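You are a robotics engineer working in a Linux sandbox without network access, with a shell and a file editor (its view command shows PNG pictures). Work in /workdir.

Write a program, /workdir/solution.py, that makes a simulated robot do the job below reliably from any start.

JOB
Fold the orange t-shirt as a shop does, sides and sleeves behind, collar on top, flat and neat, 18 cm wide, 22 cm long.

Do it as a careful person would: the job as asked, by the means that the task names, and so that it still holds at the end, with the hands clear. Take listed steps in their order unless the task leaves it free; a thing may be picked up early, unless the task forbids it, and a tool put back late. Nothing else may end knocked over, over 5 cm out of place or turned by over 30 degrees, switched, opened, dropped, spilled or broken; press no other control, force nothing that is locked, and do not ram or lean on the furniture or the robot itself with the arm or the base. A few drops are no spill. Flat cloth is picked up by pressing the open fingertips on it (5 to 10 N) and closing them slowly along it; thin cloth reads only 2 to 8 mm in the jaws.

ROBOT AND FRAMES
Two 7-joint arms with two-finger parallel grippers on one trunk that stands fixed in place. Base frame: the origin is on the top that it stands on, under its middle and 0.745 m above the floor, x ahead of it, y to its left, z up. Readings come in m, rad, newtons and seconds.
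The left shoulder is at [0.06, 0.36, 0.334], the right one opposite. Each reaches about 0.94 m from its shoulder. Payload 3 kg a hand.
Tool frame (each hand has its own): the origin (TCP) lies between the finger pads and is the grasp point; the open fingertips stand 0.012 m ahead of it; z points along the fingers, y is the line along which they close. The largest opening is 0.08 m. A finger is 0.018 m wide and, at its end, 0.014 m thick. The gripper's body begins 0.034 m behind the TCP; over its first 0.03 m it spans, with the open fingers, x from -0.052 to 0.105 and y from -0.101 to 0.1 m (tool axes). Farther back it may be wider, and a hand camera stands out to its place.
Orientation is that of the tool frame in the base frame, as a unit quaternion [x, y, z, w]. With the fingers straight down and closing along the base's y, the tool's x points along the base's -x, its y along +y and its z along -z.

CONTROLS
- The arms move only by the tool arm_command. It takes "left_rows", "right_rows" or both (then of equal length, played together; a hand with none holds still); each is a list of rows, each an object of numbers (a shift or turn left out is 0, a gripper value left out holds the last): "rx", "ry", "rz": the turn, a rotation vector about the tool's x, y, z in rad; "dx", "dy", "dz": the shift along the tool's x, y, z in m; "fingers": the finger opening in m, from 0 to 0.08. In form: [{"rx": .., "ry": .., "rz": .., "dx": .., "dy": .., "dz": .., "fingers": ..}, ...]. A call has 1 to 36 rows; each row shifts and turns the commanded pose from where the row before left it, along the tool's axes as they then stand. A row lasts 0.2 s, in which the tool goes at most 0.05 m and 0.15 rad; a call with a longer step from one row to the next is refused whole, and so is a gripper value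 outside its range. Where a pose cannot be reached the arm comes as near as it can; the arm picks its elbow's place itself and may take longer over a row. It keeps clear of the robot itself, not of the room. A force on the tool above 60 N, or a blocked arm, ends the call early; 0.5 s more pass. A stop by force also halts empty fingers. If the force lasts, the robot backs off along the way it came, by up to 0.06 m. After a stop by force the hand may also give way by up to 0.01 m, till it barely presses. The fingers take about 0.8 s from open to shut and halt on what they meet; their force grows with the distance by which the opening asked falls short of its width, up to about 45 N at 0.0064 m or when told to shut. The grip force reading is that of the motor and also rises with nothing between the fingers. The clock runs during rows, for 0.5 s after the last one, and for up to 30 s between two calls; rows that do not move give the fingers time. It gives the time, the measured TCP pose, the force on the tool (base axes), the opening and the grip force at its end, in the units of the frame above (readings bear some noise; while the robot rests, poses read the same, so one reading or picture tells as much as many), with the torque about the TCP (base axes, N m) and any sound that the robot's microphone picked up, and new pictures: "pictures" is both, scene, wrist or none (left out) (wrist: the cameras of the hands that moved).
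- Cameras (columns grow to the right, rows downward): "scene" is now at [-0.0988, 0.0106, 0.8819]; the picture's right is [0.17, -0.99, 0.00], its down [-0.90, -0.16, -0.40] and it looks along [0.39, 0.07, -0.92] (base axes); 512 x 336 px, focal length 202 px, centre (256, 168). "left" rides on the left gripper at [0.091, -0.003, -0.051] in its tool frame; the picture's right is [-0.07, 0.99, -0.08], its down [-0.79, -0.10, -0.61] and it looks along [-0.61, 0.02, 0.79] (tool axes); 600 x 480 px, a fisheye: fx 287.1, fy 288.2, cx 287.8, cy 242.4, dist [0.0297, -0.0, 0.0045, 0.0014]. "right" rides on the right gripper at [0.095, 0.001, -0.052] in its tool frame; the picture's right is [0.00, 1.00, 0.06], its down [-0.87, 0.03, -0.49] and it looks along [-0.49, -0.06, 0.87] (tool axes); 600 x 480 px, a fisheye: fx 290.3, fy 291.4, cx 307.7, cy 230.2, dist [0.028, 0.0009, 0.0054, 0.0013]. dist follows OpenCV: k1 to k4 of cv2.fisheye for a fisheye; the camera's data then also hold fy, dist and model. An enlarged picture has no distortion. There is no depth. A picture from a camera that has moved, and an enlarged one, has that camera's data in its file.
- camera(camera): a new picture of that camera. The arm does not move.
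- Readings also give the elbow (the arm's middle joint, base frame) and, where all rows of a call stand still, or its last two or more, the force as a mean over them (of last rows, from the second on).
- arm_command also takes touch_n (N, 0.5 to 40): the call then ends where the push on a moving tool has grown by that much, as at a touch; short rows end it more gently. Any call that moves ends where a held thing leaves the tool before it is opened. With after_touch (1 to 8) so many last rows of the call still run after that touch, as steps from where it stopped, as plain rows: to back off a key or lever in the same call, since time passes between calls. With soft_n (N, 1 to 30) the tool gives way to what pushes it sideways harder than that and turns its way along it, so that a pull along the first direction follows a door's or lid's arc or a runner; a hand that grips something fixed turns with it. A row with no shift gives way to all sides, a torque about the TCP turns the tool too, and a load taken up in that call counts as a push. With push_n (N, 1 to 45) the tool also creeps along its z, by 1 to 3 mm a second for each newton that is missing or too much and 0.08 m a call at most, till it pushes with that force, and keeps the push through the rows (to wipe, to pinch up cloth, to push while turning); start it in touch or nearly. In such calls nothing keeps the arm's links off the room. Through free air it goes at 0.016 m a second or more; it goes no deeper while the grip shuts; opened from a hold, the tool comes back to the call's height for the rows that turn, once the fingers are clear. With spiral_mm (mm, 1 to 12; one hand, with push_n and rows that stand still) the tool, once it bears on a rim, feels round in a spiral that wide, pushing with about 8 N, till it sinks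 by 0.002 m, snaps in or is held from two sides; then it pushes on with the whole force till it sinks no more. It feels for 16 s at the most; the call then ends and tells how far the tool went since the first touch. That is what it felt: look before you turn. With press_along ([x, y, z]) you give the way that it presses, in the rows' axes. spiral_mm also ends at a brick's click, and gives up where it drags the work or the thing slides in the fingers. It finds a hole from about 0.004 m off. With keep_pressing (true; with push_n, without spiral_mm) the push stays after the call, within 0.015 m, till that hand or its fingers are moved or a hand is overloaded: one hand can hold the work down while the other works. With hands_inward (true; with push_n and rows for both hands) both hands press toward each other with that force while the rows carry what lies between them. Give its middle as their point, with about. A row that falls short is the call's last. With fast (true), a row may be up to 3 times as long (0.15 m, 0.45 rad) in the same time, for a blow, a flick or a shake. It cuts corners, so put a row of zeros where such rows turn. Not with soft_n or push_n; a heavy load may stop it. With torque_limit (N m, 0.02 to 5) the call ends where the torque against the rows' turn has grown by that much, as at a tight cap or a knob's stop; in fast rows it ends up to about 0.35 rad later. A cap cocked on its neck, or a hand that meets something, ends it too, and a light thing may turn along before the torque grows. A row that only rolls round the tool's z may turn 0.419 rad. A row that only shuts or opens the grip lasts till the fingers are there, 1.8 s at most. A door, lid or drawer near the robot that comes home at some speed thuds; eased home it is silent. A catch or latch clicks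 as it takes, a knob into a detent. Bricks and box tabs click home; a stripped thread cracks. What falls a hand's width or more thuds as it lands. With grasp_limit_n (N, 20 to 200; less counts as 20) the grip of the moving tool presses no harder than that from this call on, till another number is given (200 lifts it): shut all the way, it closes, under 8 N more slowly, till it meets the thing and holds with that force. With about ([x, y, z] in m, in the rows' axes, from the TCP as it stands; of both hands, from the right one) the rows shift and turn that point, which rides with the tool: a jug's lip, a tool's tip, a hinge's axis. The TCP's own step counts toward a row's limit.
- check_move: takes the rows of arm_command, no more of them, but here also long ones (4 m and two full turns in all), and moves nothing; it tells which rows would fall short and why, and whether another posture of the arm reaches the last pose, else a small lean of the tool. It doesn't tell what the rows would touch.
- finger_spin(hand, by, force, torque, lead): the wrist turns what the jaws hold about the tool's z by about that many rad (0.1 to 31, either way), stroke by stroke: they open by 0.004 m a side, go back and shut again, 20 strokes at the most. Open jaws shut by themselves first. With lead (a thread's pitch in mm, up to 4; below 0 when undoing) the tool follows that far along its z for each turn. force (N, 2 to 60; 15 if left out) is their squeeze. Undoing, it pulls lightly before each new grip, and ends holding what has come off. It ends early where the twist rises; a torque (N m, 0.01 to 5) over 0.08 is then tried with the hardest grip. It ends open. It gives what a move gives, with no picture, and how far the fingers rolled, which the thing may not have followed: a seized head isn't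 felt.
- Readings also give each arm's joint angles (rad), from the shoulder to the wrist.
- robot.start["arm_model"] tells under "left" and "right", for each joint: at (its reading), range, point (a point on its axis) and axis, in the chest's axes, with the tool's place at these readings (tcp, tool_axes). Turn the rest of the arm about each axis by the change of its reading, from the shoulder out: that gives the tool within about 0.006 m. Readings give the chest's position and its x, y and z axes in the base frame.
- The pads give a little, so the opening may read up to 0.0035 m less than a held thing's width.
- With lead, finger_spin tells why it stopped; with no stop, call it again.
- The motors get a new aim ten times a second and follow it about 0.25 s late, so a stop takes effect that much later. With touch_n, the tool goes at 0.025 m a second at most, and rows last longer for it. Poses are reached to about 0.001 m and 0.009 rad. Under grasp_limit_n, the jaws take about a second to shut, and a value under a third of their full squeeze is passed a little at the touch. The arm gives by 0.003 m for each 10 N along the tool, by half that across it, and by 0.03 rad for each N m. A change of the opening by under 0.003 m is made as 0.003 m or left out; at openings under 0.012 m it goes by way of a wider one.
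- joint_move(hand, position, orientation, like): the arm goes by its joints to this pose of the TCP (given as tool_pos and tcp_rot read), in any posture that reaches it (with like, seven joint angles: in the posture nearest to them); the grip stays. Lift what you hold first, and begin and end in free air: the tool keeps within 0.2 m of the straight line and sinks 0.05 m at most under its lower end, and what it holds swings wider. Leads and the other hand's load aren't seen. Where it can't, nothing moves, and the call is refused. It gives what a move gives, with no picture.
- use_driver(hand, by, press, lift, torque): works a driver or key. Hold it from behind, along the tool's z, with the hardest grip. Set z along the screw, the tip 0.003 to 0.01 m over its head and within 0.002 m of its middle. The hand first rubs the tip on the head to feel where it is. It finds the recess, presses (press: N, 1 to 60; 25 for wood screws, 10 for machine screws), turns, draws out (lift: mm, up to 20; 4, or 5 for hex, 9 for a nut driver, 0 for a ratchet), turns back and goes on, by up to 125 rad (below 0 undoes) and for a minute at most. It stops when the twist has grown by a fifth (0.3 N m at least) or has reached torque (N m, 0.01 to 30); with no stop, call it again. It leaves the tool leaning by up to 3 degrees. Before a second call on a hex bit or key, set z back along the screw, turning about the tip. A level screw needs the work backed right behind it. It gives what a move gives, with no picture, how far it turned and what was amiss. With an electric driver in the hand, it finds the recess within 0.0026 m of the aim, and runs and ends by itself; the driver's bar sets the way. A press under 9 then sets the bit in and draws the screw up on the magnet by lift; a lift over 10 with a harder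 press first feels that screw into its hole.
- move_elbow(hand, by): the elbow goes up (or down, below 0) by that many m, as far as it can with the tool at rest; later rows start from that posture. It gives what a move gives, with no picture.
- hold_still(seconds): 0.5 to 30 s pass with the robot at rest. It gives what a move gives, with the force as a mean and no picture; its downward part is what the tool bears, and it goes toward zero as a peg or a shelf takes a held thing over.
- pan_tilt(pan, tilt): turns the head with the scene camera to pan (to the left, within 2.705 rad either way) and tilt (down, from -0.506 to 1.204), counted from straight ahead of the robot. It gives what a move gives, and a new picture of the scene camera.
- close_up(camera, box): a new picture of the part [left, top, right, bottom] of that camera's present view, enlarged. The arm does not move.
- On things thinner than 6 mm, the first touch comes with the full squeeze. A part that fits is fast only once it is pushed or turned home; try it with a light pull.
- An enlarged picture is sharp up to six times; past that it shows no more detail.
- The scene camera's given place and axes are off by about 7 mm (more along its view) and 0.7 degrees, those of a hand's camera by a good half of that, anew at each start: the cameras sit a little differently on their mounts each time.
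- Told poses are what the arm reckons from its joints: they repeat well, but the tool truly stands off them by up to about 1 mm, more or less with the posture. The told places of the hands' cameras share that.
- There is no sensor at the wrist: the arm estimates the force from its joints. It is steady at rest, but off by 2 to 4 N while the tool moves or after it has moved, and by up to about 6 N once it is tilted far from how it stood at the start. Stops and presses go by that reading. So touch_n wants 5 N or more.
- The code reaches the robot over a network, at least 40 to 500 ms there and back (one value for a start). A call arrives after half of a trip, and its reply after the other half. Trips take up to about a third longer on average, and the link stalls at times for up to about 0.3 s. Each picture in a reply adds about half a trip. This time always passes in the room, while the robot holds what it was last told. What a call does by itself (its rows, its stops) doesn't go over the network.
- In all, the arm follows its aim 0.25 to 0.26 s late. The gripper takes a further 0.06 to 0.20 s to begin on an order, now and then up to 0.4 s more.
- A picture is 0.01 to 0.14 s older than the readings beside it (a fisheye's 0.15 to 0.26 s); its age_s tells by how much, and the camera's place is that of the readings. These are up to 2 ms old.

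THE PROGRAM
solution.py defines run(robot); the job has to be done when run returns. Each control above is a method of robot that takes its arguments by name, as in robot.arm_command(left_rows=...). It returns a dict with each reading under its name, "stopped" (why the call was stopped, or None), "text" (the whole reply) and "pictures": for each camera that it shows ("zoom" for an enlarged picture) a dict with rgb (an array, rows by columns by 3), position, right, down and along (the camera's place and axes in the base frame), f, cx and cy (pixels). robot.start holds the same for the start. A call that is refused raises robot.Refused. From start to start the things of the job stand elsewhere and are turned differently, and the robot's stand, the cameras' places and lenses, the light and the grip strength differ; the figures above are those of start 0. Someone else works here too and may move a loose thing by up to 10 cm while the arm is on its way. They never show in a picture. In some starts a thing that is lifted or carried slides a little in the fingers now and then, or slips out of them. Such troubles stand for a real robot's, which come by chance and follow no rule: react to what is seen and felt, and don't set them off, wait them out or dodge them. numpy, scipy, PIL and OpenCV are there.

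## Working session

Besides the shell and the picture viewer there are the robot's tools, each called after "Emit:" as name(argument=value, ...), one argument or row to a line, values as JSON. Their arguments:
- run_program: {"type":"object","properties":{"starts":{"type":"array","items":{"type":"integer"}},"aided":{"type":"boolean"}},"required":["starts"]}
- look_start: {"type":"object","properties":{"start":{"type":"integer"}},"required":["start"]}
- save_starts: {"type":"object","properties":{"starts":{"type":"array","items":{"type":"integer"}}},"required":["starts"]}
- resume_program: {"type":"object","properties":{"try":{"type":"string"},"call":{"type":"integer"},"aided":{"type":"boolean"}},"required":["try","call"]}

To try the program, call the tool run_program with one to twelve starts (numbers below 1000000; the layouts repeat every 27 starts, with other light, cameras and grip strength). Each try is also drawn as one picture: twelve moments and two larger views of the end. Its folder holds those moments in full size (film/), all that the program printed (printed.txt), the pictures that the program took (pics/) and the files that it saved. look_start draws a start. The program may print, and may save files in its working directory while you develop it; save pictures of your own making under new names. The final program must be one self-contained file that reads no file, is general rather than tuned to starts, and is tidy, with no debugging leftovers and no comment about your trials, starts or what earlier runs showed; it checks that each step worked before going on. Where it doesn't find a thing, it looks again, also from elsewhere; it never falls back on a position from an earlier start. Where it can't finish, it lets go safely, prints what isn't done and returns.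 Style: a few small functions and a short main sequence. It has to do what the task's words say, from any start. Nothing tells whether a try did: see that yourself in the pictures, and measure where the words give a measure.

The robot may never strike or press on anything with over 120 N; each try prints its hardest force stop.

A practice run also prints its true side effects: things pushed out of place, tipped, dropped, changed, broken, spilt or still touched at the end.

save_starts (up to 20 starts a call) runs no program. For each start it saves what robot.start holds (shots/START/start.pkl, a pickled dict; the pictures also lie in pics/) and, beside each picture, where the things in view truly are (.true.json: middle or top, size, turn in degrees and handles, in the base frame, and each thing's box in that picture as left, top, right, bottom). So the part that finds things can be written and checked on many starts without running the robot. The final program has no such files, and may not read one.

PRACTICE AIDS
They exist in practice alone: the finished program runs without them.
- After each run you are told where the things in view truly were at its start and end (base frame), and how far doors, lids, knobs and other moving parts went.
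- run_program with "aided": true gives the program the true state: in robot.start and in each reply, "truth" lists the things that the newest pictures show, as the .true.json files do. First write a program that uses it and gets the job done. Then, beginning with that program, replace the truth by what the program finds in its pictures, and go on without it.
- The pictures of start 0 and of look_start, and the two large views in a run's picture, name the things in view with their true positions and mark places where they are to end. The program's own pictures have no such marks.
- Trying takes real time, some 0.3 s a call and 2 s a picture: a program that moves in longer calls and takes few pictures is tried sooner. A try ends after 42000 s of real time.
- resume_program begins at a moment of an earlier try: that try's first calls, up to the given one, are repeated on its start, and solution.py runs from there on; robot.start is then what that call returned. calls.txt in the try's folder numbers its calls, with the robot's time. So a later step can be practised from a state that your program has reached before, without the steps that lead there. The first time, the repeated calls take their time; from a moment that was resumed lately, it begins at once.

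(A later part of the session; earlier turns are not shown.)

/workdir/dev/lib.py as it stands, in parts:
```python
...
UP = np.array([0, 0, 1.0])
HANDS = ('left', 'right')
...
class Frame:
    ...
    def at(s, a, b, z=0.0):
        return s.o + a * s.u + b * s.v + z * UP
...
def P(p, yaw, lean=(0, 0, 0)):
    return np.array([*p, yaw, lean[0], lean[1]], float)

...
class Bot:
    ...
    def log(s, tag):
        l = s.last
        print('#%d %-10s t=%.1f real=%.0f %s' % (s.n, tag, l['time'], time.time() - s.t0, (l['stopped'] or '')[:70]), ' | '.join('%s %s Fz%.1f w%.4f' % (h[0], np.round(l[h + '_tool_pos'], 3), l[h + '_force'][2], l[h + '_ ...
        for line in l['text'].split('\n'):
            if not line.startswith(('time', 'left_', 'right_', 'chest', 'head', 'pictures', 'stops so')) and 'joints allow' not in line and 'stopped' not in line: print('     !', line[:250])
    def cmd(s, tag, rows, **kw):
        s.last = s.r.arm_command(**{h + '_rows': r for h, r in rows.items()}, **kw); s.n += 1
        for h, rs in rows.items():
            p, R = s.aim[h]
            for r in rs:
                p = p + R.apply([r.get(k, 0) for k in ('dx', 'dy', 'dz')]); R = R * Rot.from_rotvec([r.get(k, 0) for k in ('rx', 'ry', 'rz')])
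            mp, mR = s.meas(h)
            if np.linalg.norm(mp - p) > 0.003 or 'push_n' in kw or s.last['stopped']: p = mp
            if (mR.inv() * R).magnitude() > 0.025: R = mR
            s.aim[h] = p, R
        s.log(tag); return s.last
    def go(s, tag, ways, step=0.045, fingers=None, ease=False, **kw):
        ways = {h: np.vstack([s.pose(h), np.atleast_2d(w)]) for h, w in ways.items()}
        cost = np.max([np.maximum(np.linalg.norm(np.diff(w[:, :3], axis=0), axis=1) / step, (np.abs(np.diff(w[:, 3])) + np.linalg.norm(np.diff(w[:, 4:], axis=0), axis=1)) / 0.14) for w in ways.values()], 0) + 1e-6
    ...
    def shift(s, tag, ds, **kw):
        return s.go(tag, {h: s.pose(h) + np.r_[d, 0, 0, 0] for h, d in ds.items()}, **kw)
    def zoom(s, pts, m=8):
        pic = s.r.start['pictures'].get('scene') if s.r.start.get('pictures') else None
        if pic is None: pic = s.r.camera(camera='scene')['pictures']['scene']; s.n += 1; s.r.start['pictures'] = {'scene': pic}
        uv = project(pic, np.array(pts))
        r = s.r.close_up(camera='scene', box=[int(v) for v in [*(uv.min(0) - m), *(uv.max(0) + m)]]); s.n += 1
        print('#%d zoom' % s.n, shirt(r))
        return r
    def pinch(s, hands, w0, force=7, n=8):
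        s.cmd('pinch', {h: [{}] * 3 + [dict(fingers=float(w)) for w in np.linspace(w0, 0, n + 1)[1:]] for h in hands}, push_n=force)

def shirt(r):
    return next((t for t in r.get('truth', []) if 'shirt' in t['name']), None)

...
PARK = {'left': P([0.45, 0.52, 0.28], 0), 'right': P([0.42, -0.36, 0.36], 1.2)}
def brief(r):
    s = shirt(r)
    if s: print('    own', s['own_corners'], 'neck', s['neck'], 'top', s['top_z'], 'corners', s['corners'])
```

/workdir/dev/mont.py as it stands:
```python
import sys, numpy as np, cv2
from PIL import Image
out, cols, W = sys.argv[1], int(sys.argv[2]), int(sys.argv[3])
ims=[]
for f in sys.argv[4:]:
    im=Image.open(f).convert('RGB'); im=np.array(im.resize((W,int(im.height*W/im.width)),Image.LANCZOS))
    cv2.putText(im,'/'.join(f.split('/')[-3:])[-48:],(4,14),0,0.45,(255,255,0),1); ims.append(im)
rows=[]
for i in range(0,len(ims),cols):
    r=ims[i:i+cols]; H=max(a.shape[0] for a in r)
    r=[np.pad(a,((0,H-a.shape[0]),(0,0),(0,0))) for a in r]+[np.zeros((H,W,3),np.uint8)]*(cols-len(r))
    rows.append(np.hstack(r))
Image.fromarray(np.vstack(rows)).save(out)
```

```bash
cd /workdir && cat runs/009_start11/printed.txt | cut -c1-420; ls runs/009_start11/pics/*.png
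```

```text
#1 a          t=3.0 real=1  l [0.4 0.3 0.2] Fz2.9 w0.0800 | r [ 0.4  -0.06  0.2 ] Fz0.3 w0.0800
0 [0.12, 0.1, 0.09, 0.08, 0.075, 0.07, 0.065, 0.06, 0.055, 0.05, 0.045] ['stopped', 'text', 'every row is in reach', 'truth', 'pictures'] every row is in reach
0.1 [0.12, 0.1, 0.09, 0.08, 0.075, 0.07, 0.065, 0.06, 0.055, 0.05, 0.045] ['stopped', 'text', 'every row is in reach', 'truth', 'pictures'] every row is in reach
0.2 [0.12, 0.1, 0.09, 0.08, 0.075, 0.07, 0.065, 0.06, 0.055, 0.05, 0.045] ['stopped', 'text', 'every row is in reach', 'truth', 'pictures'] every row is in reach
#2 a          t=4.8 real=5  l [0.399 0.17  0.2  ] Fz0.4 w0.0800 | r [0.4  0.03 0.2 ] Fz-0.1 w0.0800
#3 a          t=6.3 real=5  l [0.399 0.301 0.2  ] Fz1.0 w0.0800 | r [ 0.4   -0.061  0.2  ] Fz-0.8 w0.0800
#4 a          t=9.4 real=7  l [0.55 0.3  0.2 ] Fz3.0 w0.0800 | r [0.25  0.    0.201] Fz-0.7 w0.0800
-0.08 0.012 every row is in reach
-0.08 0.1 every row is in reach
-0.08 0.2 every row is in reach
-0.08 0.37 every row is in reach
0 0.012 right hand would fall short: row 11 (row 11: the arm would meet the robot's body; short by 0.006 m and 0.0 rad; no clear posture reaches the last pose from here; it does with the tool turned by [-0.19
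0 0.1 every row is in reach
0 0.2 every row is in reach
0 0.37 every row is in reach
0.08 0.012 every row is in reach
0.08 0.1 every row is in reach
0.08 0.2 every row is in reach
0.08 0.37 every row is in reach
0.16 0.012 right hand would fall short: row 9, 10, 11 (row 9: the arm would meet the robot's body; short by 0.006 m and 0.0 rad; no clear posture reaches the last pose from here; it does with the tool turned by 
0.16 0.1 right hand would fall short: row 9, 10, 11 (row 9: the arm would meet the robot's body; short by 0.006 m and 0.0 rad; no clear posture reaches the last pose from here; it does with the tool turned by 
0.16 0.2 right hand would fall short: row 5, 6, 7, 8, 9, 10, 11 (row 5: the arm would meet the other arm; short by 0.011 m and 0.0 rad; no clear posture reaches the last pose from here; it does with the tool t
0.16 0.37 right hand would fall short: row 8, 9, 10, 11 (row 8: the arm would meet the other arm; short by 0.013 m and 0.0 rad; no clear posture reaches the last pose from here; it does with the tool turned by 
0.2 0.012 right hand would fall short: row 3, 4, 5, 6, 7, 8, 9, 10, 11 (row 3: the arm would meet the robot's body; short by 0.005 m and 0.0 rad; no clear posture reaches the last pose from here)
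0.2 0.1 right hand would fall short: row 4, 5, 6, 7, 8, 9, 10, 11 (row 4: the arm would meet the robot's body; short by 0.012 m and 0.0 rad; no clear posture reaches the last pose from here; it does with the 
0.2 0.2 right hand would fall short: row 3, 4, 5, 6, 7, 8, 9, 10, 11 (row 3: the arm would meet the other arm; short by 0.005 m and 0.0 rad; no clear posture reaches the last pose from here)
0.2 0.37 right hand would fall short: row 2, 3, 4, 5, 6, 7, 8, 9, 10, 11 (row 2: the arm would meet the other arm; short by 0.011 m and 0.0 rad; no clear posture reaches the last pose from here)
#5 a          t=13.8 real=11  l [0.5 0.3 0.1] Fz2.8 w0.0800 | r [0.2 0.  0.1] Fz-0.3 w0.0800
#6 a          t=19.7 real=15  l [0.42 0.28 0.1 ] Fz0.4 w0.0800 | r [ 0.2   -0.     0.101] Fz-0.4 w0.0800
runs/009_start11/pics/000_left.png
runs/009_start11/pics/000_right.png
runs/009_start11/pics/000_scene.png
runs/009_start11/pics/005_left.png
runs/009_start11/pics/005_right.png
runs/009_start11/pics/005_scene.png
runs/009_start11/pics/030_left.png
runs/009_start11/pics/030_scene.png
```

```bash
cd /workdir && R=runs/009_start11/pics; python3 dev/mont.py dev/m.png 2 800 $R/005_scene.png $R/030_scene.png $R/005_left.png $R/030_left.png
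```

```text
(no output)
```

View /workdir/dev/m.png

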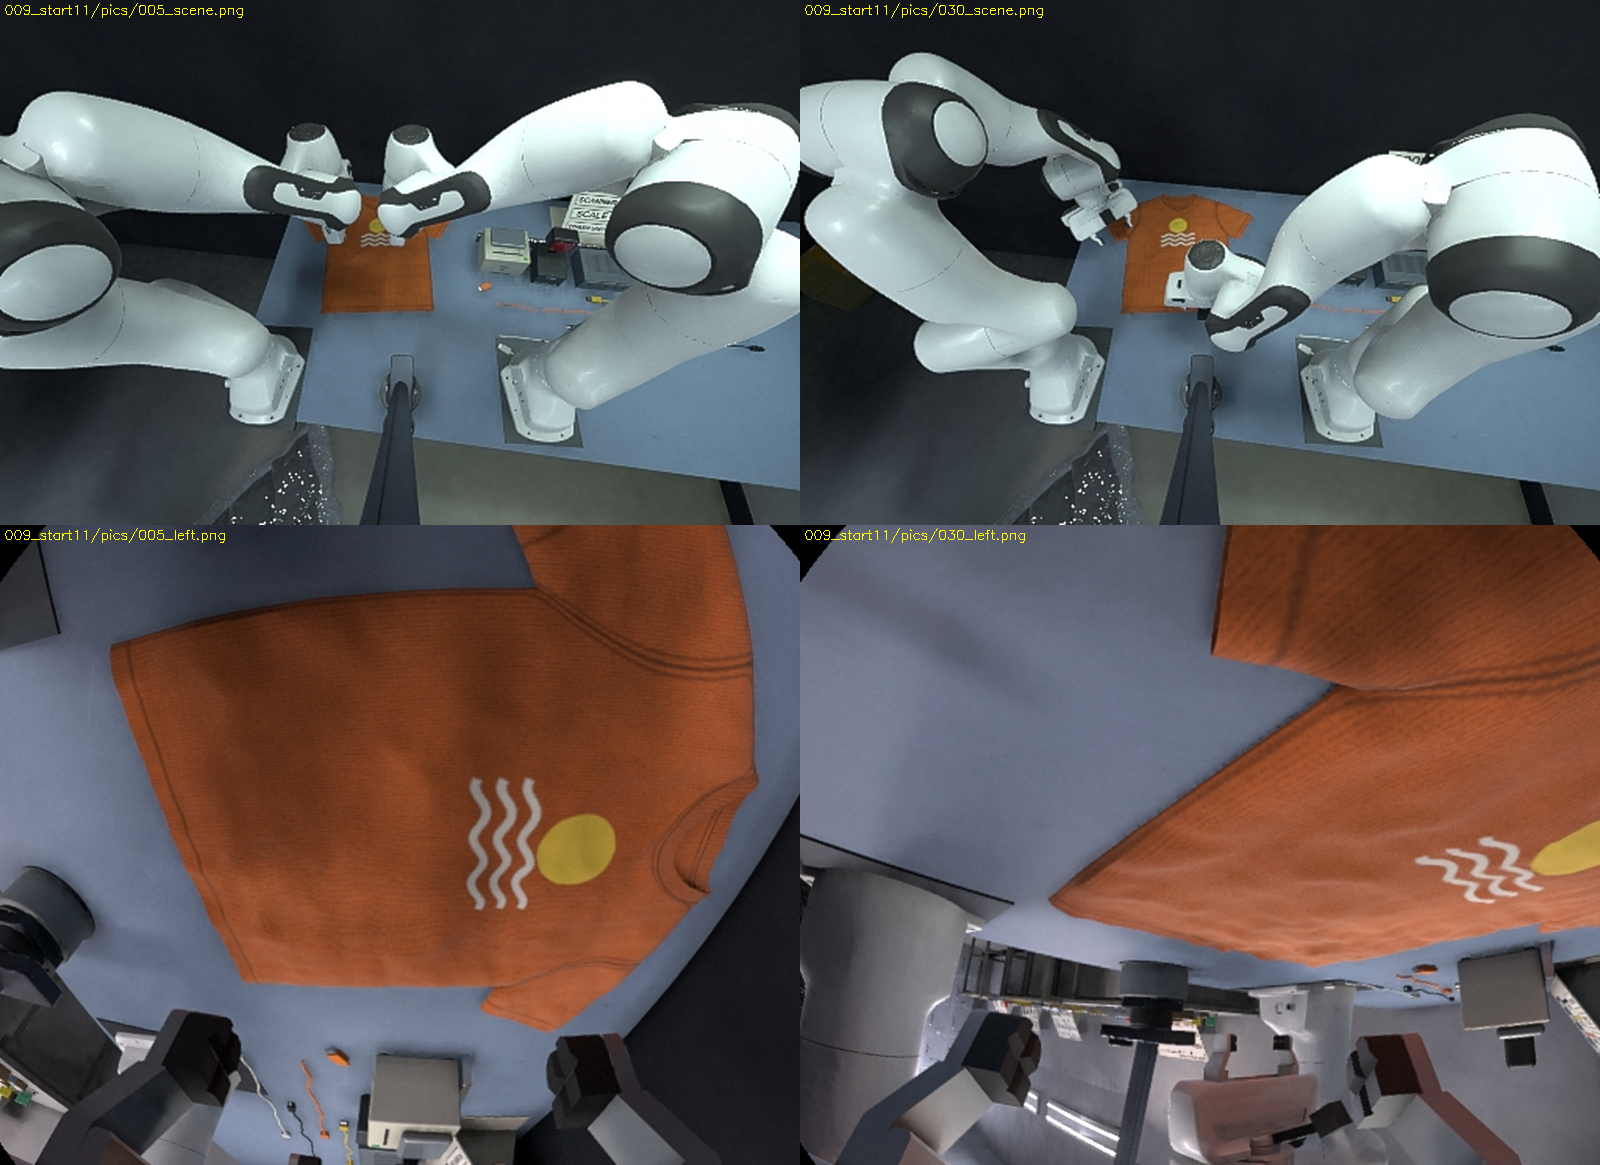

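```bash
cd /workdir && cat > dev/e5.py <<'EOF'

def run(robot):
    b = Bot(robot); z0 = -0.002
    G = {'left': (0.422, -0.09), 'right': (0.010, -0.09)}
    Y = {'left': 0, 'right': np.pi}
    T = Frame([0.19, 0.08, z0], 0.0)
    def way(*pts): return {h: [P(T.at(G[h][0], y, z), T.a + Y[h], l * T.v) for y, z, l in pts] for h in G}
    b.go('carry', way((-0.11, 0.37, 0)), step=0.03, ease=True)
    brief(b.last); print(b.last['left_force'], b.last['right_force'])
    b.go('lay', way((-0.105, 0.345, 0), (0.11, 0.17, 0), (0.14, 0.16, 0)), step=0.025, ease=True, pictures='wrist')
    brief(b.last)
    b.go('back', way((0.075, 0.185, 0)), step=0.02, ease=True)
    brief(b.last)
    b.go('back', way((-0.03, 0.11, -0.15), (-0.085, 0.035, -0.35)), step=0.02, ease=True)
    brief(b.last)
    b.cmd('open', {h: [dict(fingers=0.025), {}] for h in G})
    b.shift('off', {h: -0.01 * T.v + 0.05 * UP for h in G}, step=0.02)
    b.shift('up', {h: 0.15 * UP for h in G}, pictures='wrist')
    b.go('park', PARK, pictures='scene')
    r = b.zoom([T.at(a, c) for a in (0, 0.45) for c in (-0.12, 0.12)])
    c = np.array(shirt(r)['corners']); near = c[np.argsort(c[:, 0])[:2]].mean(0); far = c[np.argsort(c[:, 0])[2:]].mean(0)
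    S = Frame([near[0], near[1], z0], np.arctan2(*(far - near)[1::-1])); print(S.o, S.a)
    sg = {'left': 1, 'right': -1}
    def way(*pts): return {h: [P(S.at(a, s * 0.068, z), S.a - s * np.pi / 2, l * S.u + 0.12 * s * S.v) for a, z, l in pts] for h, s in sg.items()}
    b.go('above', way((0.235, 0.2, 0)), fingers=0.04, pictures='wrist')
    b.go('near', way((0.235, 0.035, 0)))
    for h in G: b.shift('touch', {h: -0.03 * UP}, step=0.004, touch_n=6)
    b.pinch(HANDS, 0.04)
    b.go('lift', way((0.29, 0.13, 0)), step=0.02, ease=True, pictures='wrist'); brief(b.last)
    b.go('lift', way((0.36, 0.26, 0)), step=0.025, ease=True, pictures='wrist'); brief(b.last)
    b.go('lay', way((0.36, 0.23, 0), (0.24, 0.13, 0)), step=0.025, ease=True, pictures='wrist'); brief(b.last)
    b.go('lay', way((0.13, 0.04, -0.3)), step=0.02, ease=True, pictures='wrist'); brief(b.last)
    b.cmd('open', {h: [dict(fingers=0.03), {}] for h in G})
    b.shift('off', {h: -0.01 * S.u + 0.05 * UP for h in G}, step=0.02)
    b.shift('up', {h: 0.12 * UP for h in G}, pictures='wrist')
    b.go('park', PARK)
    b.zoom([S.at(a, c) for a in (0.1, 0.37) for c in (-0.12, 0.12)])
EOF
cat dev/lib.py dev/e5.py > solution.py
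```

```text
(no output)
```

Emit:
resume_program(
  try="runs/006_start11",
  call=7,
  aided=true,
)

```text
start 11: the program ran to its end; ended at 77 s after 23 calls; force stops 7, the hardest at 97 N; side effects: none; picture: runs/010_start11/film.png
truly, at the start (base frame, m): orange t-shirt middle [0.447, 0.099, 0.0], its own corners (two of the hem, then the upper outer ends) [[0.202, 0.246, 0.0], [0.229, -0.086, 0.0], [0.581, -0.144, 0.001], [0.54, 0.359, 0.001]], the middle of its top edge [0.649, 0.115, 0.0], 100% lying open; waybill printer middle [0.412, -0.294, 0.053], turned -94.0 degrees; orange plug middle [0.312, -0.243, 0.003], turned 26.0 degrees; desk scanner middle [0.382, -0.431, 0.081], turned -96.0 degrees
truly, at the end (base frame, m): orange t-shirt middle [0.422, 0.066, 0.004], its own corners (two of the hem, then the upper outer ends) [[0.196, 0.075, -0.001], [0.199, 0.026, -0.001], [0.537, 0.113, 0.003], [0.516, 0.0, -0.001]], the middle of its top edge [0.619, 0.076, 0.0], 53% lying open; orange plug middle [0.312, -0.243, 0.003], turned 26.0 degrees; waybill printer middle [0.412, -0.294, 0.053], turned -94.0 degrees
z1.3 w0.0000
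#15 lift       t=64.8 real=84 stopped in row 5 (right hand): the force on the tool passed its limit  l [0.508 0.096 0.111] Fz2.9 w0.0000 | r [0.351 0.032 0.111] Fz0.0 w0.0000
    own [[0.196, 0.075, -0.001], [0.199, 0.026, -0.001], [0.537, 0.113, 0.003], [0.516, 0.0, -0.001]] neck [0.619, 0.076, 0.0] top 0.025 corners [[0.614, 0.157, 0.002], [0.189, 0.149, 0.009], [0.198, -0.031, 0.0], [0.61, -0.02, 0.003]]
#16 lift       t=66.6 real=86 stopped in row 6 (right hand): the force on the tool passed its limit  l [0.532 0.103 0.151] Fz1.6 w0.0000 | r [0.377 0.039 0.15 ] Fz-0.7 w0.0000
    own [[0.196, 0.075, -0.001], [0.199, 0.026, -0.001], [0.537, 0.113, 0.003], [0.516, 0.0, -0.001]] neck [0.619, 0.076, 0.0] top 0.025 corners [[0.614, 0.157, 0.002], [0.189, 0.149, 0.009], [0.198, -0.031, 0.0], [0.61, -0.02, 0.003]]
#17 lay        t=68.4 real=89 stopped in row 5 (left hand): the force on the tool passed its limit a l [0.549 0.106 0.173] Fz0.3 w0.0000 | r [0.395 0.047 0.171] Fz-0.7 w0.0000
    own [[0.196, 0.075, -0.001], [0.199, 0.026, -0.001], [0.537, 0.113, 0.003], [0.516, 0.0, -0.001]] neck [0.619, 0.076, 0.0] top 0.025 corners [[0.614, 0.157, 0.002], [0.189, 0.149, 0.009], [0.198, -0.031, 0.0], [0.61, -0.02, 0.003]]
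#18 lay        t=70.5 real=91 stopped in row 7 (left hand): the force on the tool passed its limit a l [0.504 0.105 0.147] Fz1.8 w0.0000 | r [0.353 0.048 0.138] Fz-0.7 w0.0000
    own [[0.196, 0.075, -0.001], [0.199, 0.026, -0.001], [0.537, 0.113, 0.003], [0.516, 0.0, -0.001]] neck [0.619, 0.076, 0.0] top 0.025 corners [[0.614, 0.157, 0.002], [0.189, 0.149, 0.009], [0.198, -0.031, 0.0], [0.61, -0.02, 0.003]]
#19 open       t=72.0 real=92  l [0.505 0.105 0.148] Fz1.4 w0.0300 | r [0.353 0.048 0.137] Fz-1.4 w0.0300
#20 off        t=73.3 real=93  l [0.495 0.104 0.197] Fz-0.7 w0.0300 | r [0.343 0.048 0.187] Fz-1.0 w0.0300
#21 up         t=75.3 real=95  l [0.495 0.105 0.318] Fz0.3 w0.0300 | r [0.343 0.048 0.308] Fz-0.8 w0.0300
#22 park       t=76.5 real=96 stopped in row 2 (left hand): the force on the tool passed its limit a l [0.49  0.116 0.321] Fz0.6 w0.0300 | r [0.339 0.036 0.312] Fz0.0 w0.0300
#23 zoom {'name': 'orange t-shirt', 'centre': [0.422, 0.066, 0.004], 'corners': [[0.614, 0.157, 0.002], [0.189, 0.149, 0.009], [0.198, -0.031, 0.0], [0.61, -0.02, 0.003]], 'top_z': 0.025, 'own_corners': [[0.196, 0.075, -0.001], [0.199, 0.026, -0.001], [0.537, 0.113, 0.003], [0.516, 0.0, -0.001]], 'lies_open': 0.53, 'neck': [0.619, 0.076, 0.0]}
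```

```bash
cd /workdir; head -22 runs/010_start11/printed.txt | cut -c1-420; R=runs/010_start11/pics; python3 dev/mont.py dev/m.png 4 480 $(ls $R/*.png | grep -v scene | tail -16)
```

```text
#1 carry      t=33.7 real=10  l [ 0.612 -0.03   0.368] Fz1.3 w0.0038 | r [ 0.2   -0.03   0.368] Fz-1.6 w0.0037
    own [[0.188, -0.047, 0.118], [0.191, -0.04, 0.3], [0.54, -0.047, 0.215], [0.527, -0.011, 0.026]] neck [0.62, -0.034, 0.274] top 0.367 corners [[0.637, -0.029, 0.328], [0.188, -0.023, 0.344], [0.19, -0.059, 0.119], [0.634, -0.036, 0.22]]
[0.2, 0.9, 1.3] [-0.4, -0.7, -1.6]
#2 lay        t=37.8 real=29  l [0.612 0.22  0.158] Fz2.0 w0.0038 | r [0.2   0.22  0.158] Fz-0.3 w0.0037
    own [[0.19, 0.084, -0.001], [0.192, 0.203, 0.091], [0.54, 0.167, 0.014], [0.514, 0.003, -0.001]] neck [0.62, 0.207, 0.066] top 0.157 corners [[0.637, 0.224, 0.117], [0.188, 0.227, 0.134], [0.19, 0.084, 0.011], [0.532, 0.019, 0.001]]
#3 back       t=40.0 real=38  l [0.611 0.155 0.182] Fz0.3 w0.0038 | r [0.201 0.155 0.183] Fz-1.3 w0.0037
    own [[0.19, 0.084, -0.001], [0.191, 0.146, 0.116], [0.54, 0.142, 0.029], [0.514, 0.003, -0.001]] neck [0.62, 0.155, 0.089] top 0.182 corners [[0.637, 0.16, 0.143], [0.188, 0.162, 0.136], [0.19, 0.083, 0.011], [0.532, 0.019, 0.001]]
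#4 back       t=43.6 real=57  l [ 0.612 -0.005  0.033] Fz1.9 w0.0037 | r [ 0.201 -0.005  0.033] Fz0.2 w0.0037
    own [[0.191, 0.08, -0.001], [0.193, 0.029, -0.001], [0.536, 0.113, 0.003], [0.514, 0.0, -0.001]] neck [0.619, 0.076, 0.0] top 0.033 corners [[0.613, 0.157, 0.003], [0.187, 0.153, 0.009], [0.19, -0.008, 0.01], [0.616, -0.003, 0.028]]
#5 open       t=45.1 real=64  l [ 0.612 -0.005  0.033] Fz2.0 w0.0247 | r [ 0.201 -0.005  0.033] Fz0.3 w0.0247
#6 off        t=46.3 real=68  l [ 0.612 -0.015  0.083] Fz0.4 w0.0247 | r [ 0.201 -0.015  0.084] Fz-0.7 w0.0247
#7 up         t=48.1 real=71 stopped in row 2 (right hand): the arm was blocked (arm near the robot l [ 0.612 -0.015  0.11 ] Fz0.7 w0.0247 | r [ 0.2   -0.014  0.11 ] Fz-0.1 w0.0247
#8 park       t=49.4 real=72 stopped in row 1 (right hand): the arm was blocked (arm near the robot l [ 0.612 -0.015  0.109] Fz1.4 w0.0247 | r [ 0.2   -0.014  0.11 ] Fz-0.5 w0.0247
#9 zoom {'name': 'orange t-shirt', 'centre': [0.422, 0.066, 0.004], 'corners': [[0.614, 0.157, 0.002], [0.189, 0.149, 0.009], [0.198, -0.031, 0.0], [0.61, -0.02, 0.003]], 'top_z': 0.025, 'own_corners': [[0.196, 0.075, -0.001], [0.199, 0.026, -0.001], [0.537, 0.113, 0.003], [0.516, 0.0, -0.001]], 'lies_open': 0.53, 'neck': [0.619, 0.076, 0.0]}
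[ 0.1935  0.059  -0.002 ] 0.022696221590148304
#10 above      t=52.6 real=75 stopped in row 12 (left hand): the force on the tool passed its limit  l [0.499 0.084 0.171] Fz-0.4 w0.0397 | r [0.336 0.008 0.171] Fz-0.9 w0.0397
#11 near       t=54.0 real=76 stopped in row 3 (left hand): the force on the tool passed its limit a l [0.498 0.09  0.143] Fz3.4 w0.0397 | r [0.335 0.02  0.145] Fz0.7 w0.0397
#12 touch      t=57.1 real=78  l [0.499 0.09  0.114] Fz2.2 w0.0397 | r [0.335 0.02  0.144] Fz0.7 w0.0397
#13 touch      t=59.4 real=79  l [0.499 0.09  0.114] Fz2.2 w0.0397 | r [0.334 0.02  0.114] Fz0.8 w0.0397
#14 pinch      t=63.2 real=81  l [0.498 0.09  0.099] Fz2.1 w0.0000 | r [0.336 0.023 0.096] Fz1.3 w0.0000
#15 lift       t=64.8 real=84 stopped in row 5 (right hand): the force on the tool passed its limit  l [0.508 0.096 0.111] Fz2.9 w0.0000 | r [0.351 0.032 0.111] Fz0.0 w0.0000
    own [[0.196, 0.075, -0.001], [0.199, 0.026, -0.001], [0.537, 0.113, 0.003], [0.516, 0.0, -0.001]] neck [0.619, 0.076, 0.0] top 0.025 corners [[0.614, 0.157, 0.002], [0.189, 0.149, 0.009], [0.198, -0.031, 0.0], [0.61, -0.02, 0.003]]
```

View /workdir/dev/m.png

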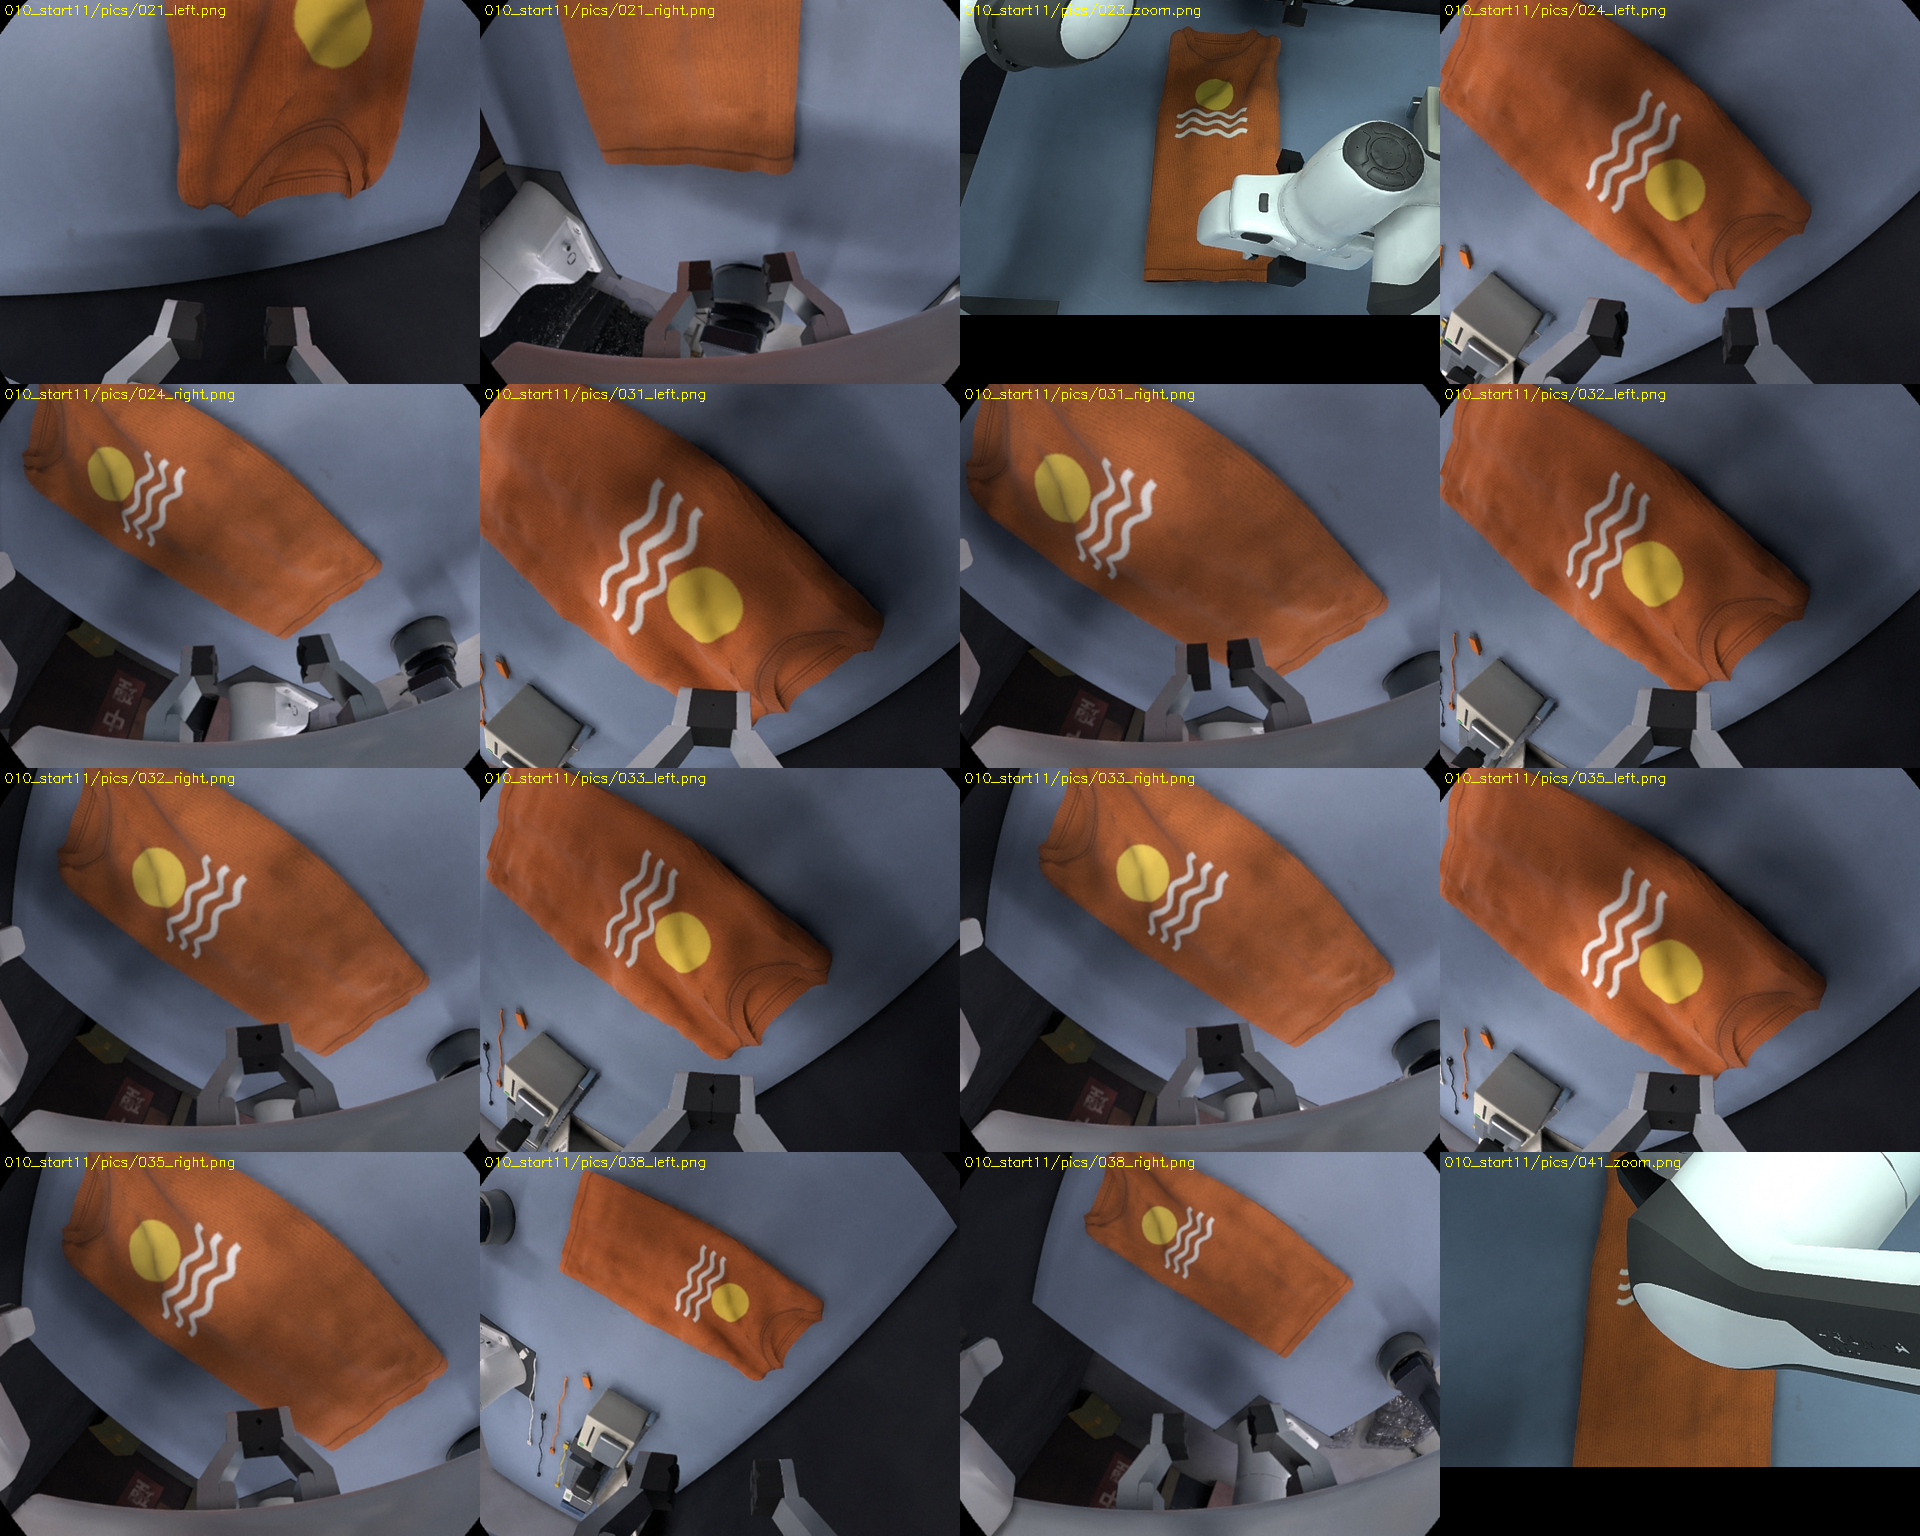

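```bash
cd /workdir && python3 - <<'EOF'
s=open('dev/lib.py').read()
s=s.replace("(l['stopped'] or '')[:70])","('touch' if 'as much as was asked' in (l['stopped'] or '') else l['stopped'] or ''))")
s=s.replace("'%s %s Fz%.1f w%.4f' % (h[0], np.round(l[h + '_tool_pos'], 3), l[h + '_force'][2], l[h + '_gripper_width'])","'%s %s Fz%.1f w%.4f' % (h[0], np.round(l[h + '_tool_pos'], 3), l[h + '_force'][2], l[h + '_gripper_width'])")
s=s.replace("        for line in l['text']","        open('joints.txt', 'a').write('#%d %s %s %s %s %s\\n' % (s.n, tag, l['left_joint angles'], l['right_joint angles'], l['left_elbow'], l['right_elbow']))\n        for line in l['text']")
s=s.replace("        s.log(tag); return s.last","        s.log(tag)\n        if STRICT and ((s.last['stopped'] and 'touch_n' not in kw) or 'out of reach' in s.last['text']): raise SystemExit('abort')\n        return s.last")
s=s.replace("UP = np","STRICT = True\nUP = np",1)
open('dev/lib.py','w').write(s)
EOF
cat > dev/e6.py <<'EOF'
STRICT = False
def run(robot):
    b = Bot(robot); Y = np.array([0, 1., 0]); X = np.array([1., 0, 0])
    b.go('a', {'left': PARK['left'], 'right': P([0.3, 0, 0.3], np.pi)})
    for x in (0.2, 0.17, 0.15):
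        for y, z in ((-0.03, 0.37), (0.05, 0.29), (0.12, 0.22), (0.16, 0.18), (0.05, 0.11), (0.0, 0.06), (0.0, 0.12), (0, 0.2), (-0.05, 0.2), (-0.05, 0.12), (-0.05, 0.06)):
            b.go('m', {'right': P([x, y, z], np.pi)})
            print(x, y, z, b.last['right_joint angles'], b.last['right_elbow'])
            if b.last['stopped']: break
        b.go('a', {'right': P([0.32, 0.05, 0.2], np.pi)})
EOF
cat dev/lib.py dev/e6.py > solution.py
```

```text
(no output)
```

Emit:
run_program(
  starts=[11],
  aided=true,
)

```text
start 11: the program ran to its end; ended at 50 s after 37 calls; force stops 0; side effects: none; picture: runs/011_start11/film.png
truly, at the start (base frame, m): orange t-shirt middle [0.447, 0.099, 0.0], its own corners (two of the hem, then the upper outer ends) [[0.202, 0.246, 0.0], [0.229, -0.086, 0.0], [0.581, -0.144, 0.001], [0.54, 0.359, 0.001]], the middle of its top edge [0.649, 0.115, 0.0], 100% lying open; waybill printer middle [0.412, -0.294, 0.053], turned -94.0 degrees; orange plug middle [0.312, -0.243, 0.003], turned 26.0 degrees; desk scanner middle [0.382, -0.431, 0.081], turned -96.0 degrees
truly, at the end (base frame, m): orange t-shirt middle [0.447, 0.099, 0.0], its own corners (two of the hem, then the upper outer ends) [[0.202, 0.246, 0.0], [0.229, -0.086, 0.0], [0.581, -0.144, 0.001], [0.54, 0.359, 0.001]], the middle of its top edge [0.649, 0.115, 0.0], 100% lying open; orange plug middle [0.312, -0.243, 0.003], turned 26.0 degrees; waybill printer middle [0.412, -0.294, 0.053], turned -94.0 degrees; white plug middle [0.124, -0.284, 0.003], turned -29.0 degrees
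real=20  l [0.451 0.52  0.279] Fz2.4 w0.0800 | r [0.321 0.05  0.201] Fz-0.9 w0.0800
#26 m          t=36.4 real=21  l [0.451 0.52  0.279] Fz1.7 w0.0800 | r [ 0.15  -0.029  0.37 ] Fz-0.9 w0.0800
0.15 -0.03 0.37 [0.827, -0.747, 0.405, 2.595, 0.281, 1.258, -2.101] [-0.0719, -0.4551, 0.6171]
#27 m          t=37.6 real=21  l [0.451 0.52  0.279] Fz2.3 w0.0800 | r [0.151 0.051 0.291] Fz-0.2 w0.0800
0.15 0.05 0.29 [0.775, -0.391, 0.564, 2.531, 0.25, 0.963, -1.986] [-0.011, -0.3681, 0.653]
#28 m          t=38.9 real=22  l [0.45  0.52  0.279] Fz2.5 w0.0800 | r [0.15 0.12 0.22] Fz0.3 w0.0800
0.15 0.12 0.22 [0.707, -0.019, 0.679, 2.403, 0.016, 0.756, -1.772] [0.071, -0.2831, 0.6509]
#29 m          t=39.9 real=23  l [0.451 0.52  0.279] Fz2.2 w0.0800 | r [0.15 0.15 0.19] Fz-0.8 w0.0800
     ! right hand out of reach, approached as far as the arm can: row 2 (row 2: the arm would meet the other arm; short by 0.014 m and 0.0 rad)
0.15 0.16 0.18 [0.726, 0.154, 0.668, 2.32, -0.148, 0.707, -1.644] [0.11, -0.2469, 0.636]
#30 m          t=41.2 real=23  l [0.451 0.52  0.279] Fz2.4 w0.0800 | r [0.15 0.05 0.11] Fz-0.5 w0.0800
0.15 0.05 0.11 [0.679, 0.11, 0.642, 2.667, -0.178, 0.387, -1.662] [0.107, -0.2582, 0.641]
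#31 m          t=42.2 real=24  l [0.451 0.52  0.279] Fz2.2 w0.0800 | r [ 0.15  -0.001  0.061] Fz-0.3 w0.0800
0.15 0.0 0.06 [0.749, 0.201, 0.463, 2.78, -0.473, 0.199, -1.478] [0.1341, -0.241, 0.6289]
#32 m          t=43.3 real=24  l [0.451 0.519 0.279] Fz1.7 w0.0800 | r [ 0.15 -0.    0.12] Fz-2.0 w0.0800
0.15 0.0 0.12 [0.593, -0.073, 0.764, 2.82, 0.14, 0.375, -1.916] [0.058, -0.2929, 0.6543]
#33 m          t=44.3 real=25  l [0.451 0.52  0.279] Fz1.8 w0.0800 | r [ 0.15 -0.    0.2 ] Fz-2.0 w0.0800
0.15 0 0.2 [0.721, -0.377, 0.66, 2.78, 0.36, 0.695, -2.08] [-0.015, -0.3591, 0.6519]
#34 m          t=45.4 real=26  l [0.451 0.52  0.279] Fz2.1 w0.0800 | r [ 0.151 -0.05   0.201] Fz-1.1 w0.0800
0.15 -0.05 0.2 [0.803, -0.546, 0.572, 2.92, 0.433, 0.737, -2.164] [-0.0449, -0.4039, 0.6401]
#35 m          t=46.4 real=26  l [0.45  0.52  0.279] Fz1.7 w0.0800 | r [ 0.151 -0.05   0.12 ] Fz0.3 w0.0800
0.15 -0.05 0.12 [0.716, -0.211, 0.675, 2.955, 0.365, 0.375, -2.107] [0.0239, -0.3231, 0.6569]
#36 m          t=47.7 real=27  l [0.451 0.52  0.279] Fz1.9 w0.0800 | r [ 0.15 -0.05  0.06] Fz0.1 w0.0800
0.15 -0.05 0.06 [0.62, 0.126, 0.524, 2.918, -0.524, 0.131, -1.485] [0.1259, -0.2621, 0.639]
#37 a          t=49.5 real=28  l [0.451 0.52  0.279] Fz2.0 w0.0800 | r [0.321 0.05  0.2  ] Fz-0.9 w0.0800
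```

```bash
cd /workdir && cat runs/011_start11/printed.txt | sed 's/ l \[.*| r/ r/' | cut -c1-300 | grep -v '^#[0-9]* m *t=[0-9.]* real=[0-9]*  r'; R=runs/010_start11/pics; python3 dev/mont.py dev/m.png 3 640 $R/022_scene.png runs/010_start11/film/0[46]*
```

```text
#1 a          t=5.2 real=3  r [0.3   0.    0.302] Fz-1.0 w0.0800
0.2 -0.03 0.37 [0.951, -0.639, 0.19, 2.562, 0.117, 1.206, -2.082] [-0.0242, -0.4509, 0.6361]
0.2 0.05 0.29 [0.949, -0.305, 0.286, 2.501, 0.103, 0.939, -1.983] [0.0299, -0.362, 0.6589]
0.2 0.12 0.22 [0.942, 0.016, 0.346, 2.363, -0.01, 0.764, -1.85] [0.086, -0.2771, 0.649]
0.2 0.16 0.18 [0.962, 0.201, 0.346, 2.253, -0.106, 0.703, -1.761] [0.1168, -0.2301, 0.6282]
0.2 0.05 0.11 [0.89, 0.119, 0.333, 2.625, -0.099, 0.4, -1.833] [0.1111, -0.2538, 0.6389]
0.2 0.0 0.06 [0.892, 0.202, 0.248, 2.747, -0.25, 0.201, -1.765] [0.1329, -0.2369, 0.6279]
0.2 0.0 0.12 [0.813, -0.024, 0.391, 2.775, 0.024, 0.387, -1.962] [0.0842, -0.2891, 0.6519]
0.2 0 0.2 [0.913, -0.276, 0.307, 2.745, 0.133, 0.663, -2.04] [0.0341, -0.3527, 0.66]
0.2 -0.05 0.2 [0.927, -0.429, 0.253, 2.883, 0.168, 0.679, -2.119] [0.008, -0.3949, 0.6549]
0.2 -0.05 0.12 [0.888, -0.145, 0.29, 2.916, 0.113, 0.367, -2.075] [0.062, -0.3197, 0.6582]
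0.2 -0.05 0.06 [0.86, 0.124, 0.227, 2.887, -0.218, 0.136, -1.845] [0.1229, -0.2579, 0.6381]
#13 a          t=19.4 real=11  r [0.321 0.05  0.202] Fz-2.0 w0.0800
0.17 -0.03 0.37 [0.883, -0.7, 0.312, 2.585, 0.209, 1.236, -2.089] [-0.0508, -0.4549, 0.6259]
0.17 0.05 0.29 [0.855, -0.353, 0.442, 2.524, 0.182, 0.949, -1.979] [0.0082, -0.367, 0.656]
0.17 0.12 0.22 [0.82, -0.005, 0.527, 2.389, 0.002, 0.759, -1.799] [0.0769, -0.2811, 0.65]
0.17 0.16 0.18 [0.846, 0.197, 0.517, 2.276, -0.154, 0.7, -1.674] [0.1172, -0.2341, 0.6299]
0.17 0.05 0.11 [0.775, 0.108, 0.506, 2.653, -0.138, 0.393, -1.738] [0.108, -0.2568, 0.64]
0.17 0.0 0.06 [0.815, 0.197, 0.37, 2.77, -0.375, 0.197, -1.6] [0.133, -0.239, 0.629]
0.17 0.0 0.12 [0.696, -0.054, 0.595, 2.805, 0.08, 0.38, -1.929] [0.0701, -0.2921, 0.653]
0.17 0 0.2 [0.833, -0.332, 0.478, 2.772, 0.239, 0.675, -2.044] [0.009, -0.359, 0.6571]
0.17 -0.05 0.2 [0.88, -0.492, 0.41, 2.913, 0.297, 0.703, -2.126] [-0.0179, -0.4031, 0.6479]
0.17 -0.05 0.12 [0.819, -0.182, 0.478, 2.944, 0.229, 0.367, -2.07] [0.0432, -0.3232, 0.6581]
0.17 -0.05 0.06 [0.75, 0.115, 0.38, 2.911, -0.358, 0.131, -1.662] [0.1209, -0.2612, 0.639]
#25 a          t=34.5 real=20  r [0.321 0.05  0.201] Fz-0.9 w0.0800
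0.15 -0.03 0.37 [0.827, -0.747, 0.405, 2.595, 0.281, 1.258, -2.101] [-0.0719, -0.4551, 0.6171]
0.15 0.05 0.29 [0.775, -0.391, 0.564, 2.531, 0.25, 0.963, -1.986] [-0.011, -0.3681, 0.653]
0.15 0.12 0.22 [0.707, -0.019, 0.679, 2.403, 0.016, 0.756, -1.772] [0.071, -0.2831, 0.6509]
     ! right hand out of reach, approached as far as the arm can: row 2 (row 2: the arm would meet the other arm; short by 0.014 m and 0.0 rad)
0.15 0.16 0.18 [0.726, 0.154, 0.668, 2.32, -0.148, 0.707, -1.644] [0.11, -0.2469, 0.636]
0.15 0.05 0.11 [0.679, 0.11, 0.642, 2.667, -0.178, 0.387, -1.662] [0.107, -0.2582, 0.641]
0.15 0.0 0.06 [0.749, 0.201, 0.463, 2.78, -0.473, 0.199, -1.478] [0.1341, -0.241, 0.6289]
0.15 0.0 0.12 [0.593, -0.073, 0.764, 2.82, 0.14, 0.375, -1.916] [0.058, -0.2929, 0.6543]
0.15 0 0.2 [0.721, -0.377, 0.66, 2.78, 0.36, 0.695, -2.08] [-0.015, -0.3591, 0.6519]
0.15 -0.05 0.2 [0.803, -0.546, 0.572, 2.92, 0.433, 0.737, -2.164] [-0.0449, -0.4039, 0.6401]
0.15 -0.05 0.12 [0.716, -0.211, 0.675, 2.955, 0.365, 0.375, -2.107] [0.0239, -0.3231, 0.6569]
0.15 -0.05 0.06 [0.62, 0.126, 0.524, 2.918, -0.524, 0.131, -1.485] [0.1259, -0.2621, 0.639]
#37 a          t=49.5 real=28  r [0.321 0.05  0.2  ] Fz-0.9 w0.0800
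```

View /workdir/dev/m.png

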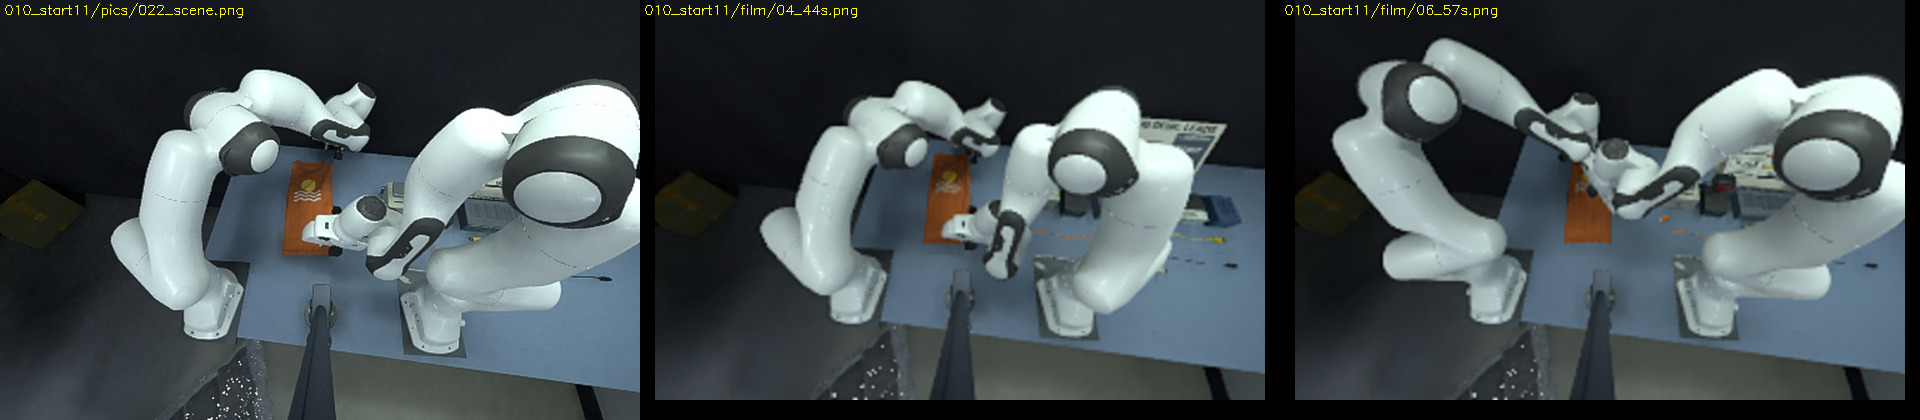

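```bash
cd /workdir && python3 - <<'EOF'
s=open('dev/e5.py').read()
s=s.replace("(0.422, -0.09)","(0.416, -0.09)").replace("(0.010, -0.09)","(0.016, -0.09)")
s=s.replace("way((-0.03, 0.11, -0.15), (-0.085, 0.035, -0.35))","way((-0.03, 0.10, 0), (-0.085, 0.033, 0))")
s=s.replace("way((0.13, 0.04, -0.3))","way((0.135, 0.04, 0))")
open('dev/e5.py','w').write(s)
EOF
cat dev/lib.py dev/e5.py > solution.py
```

```text
(no output)
```

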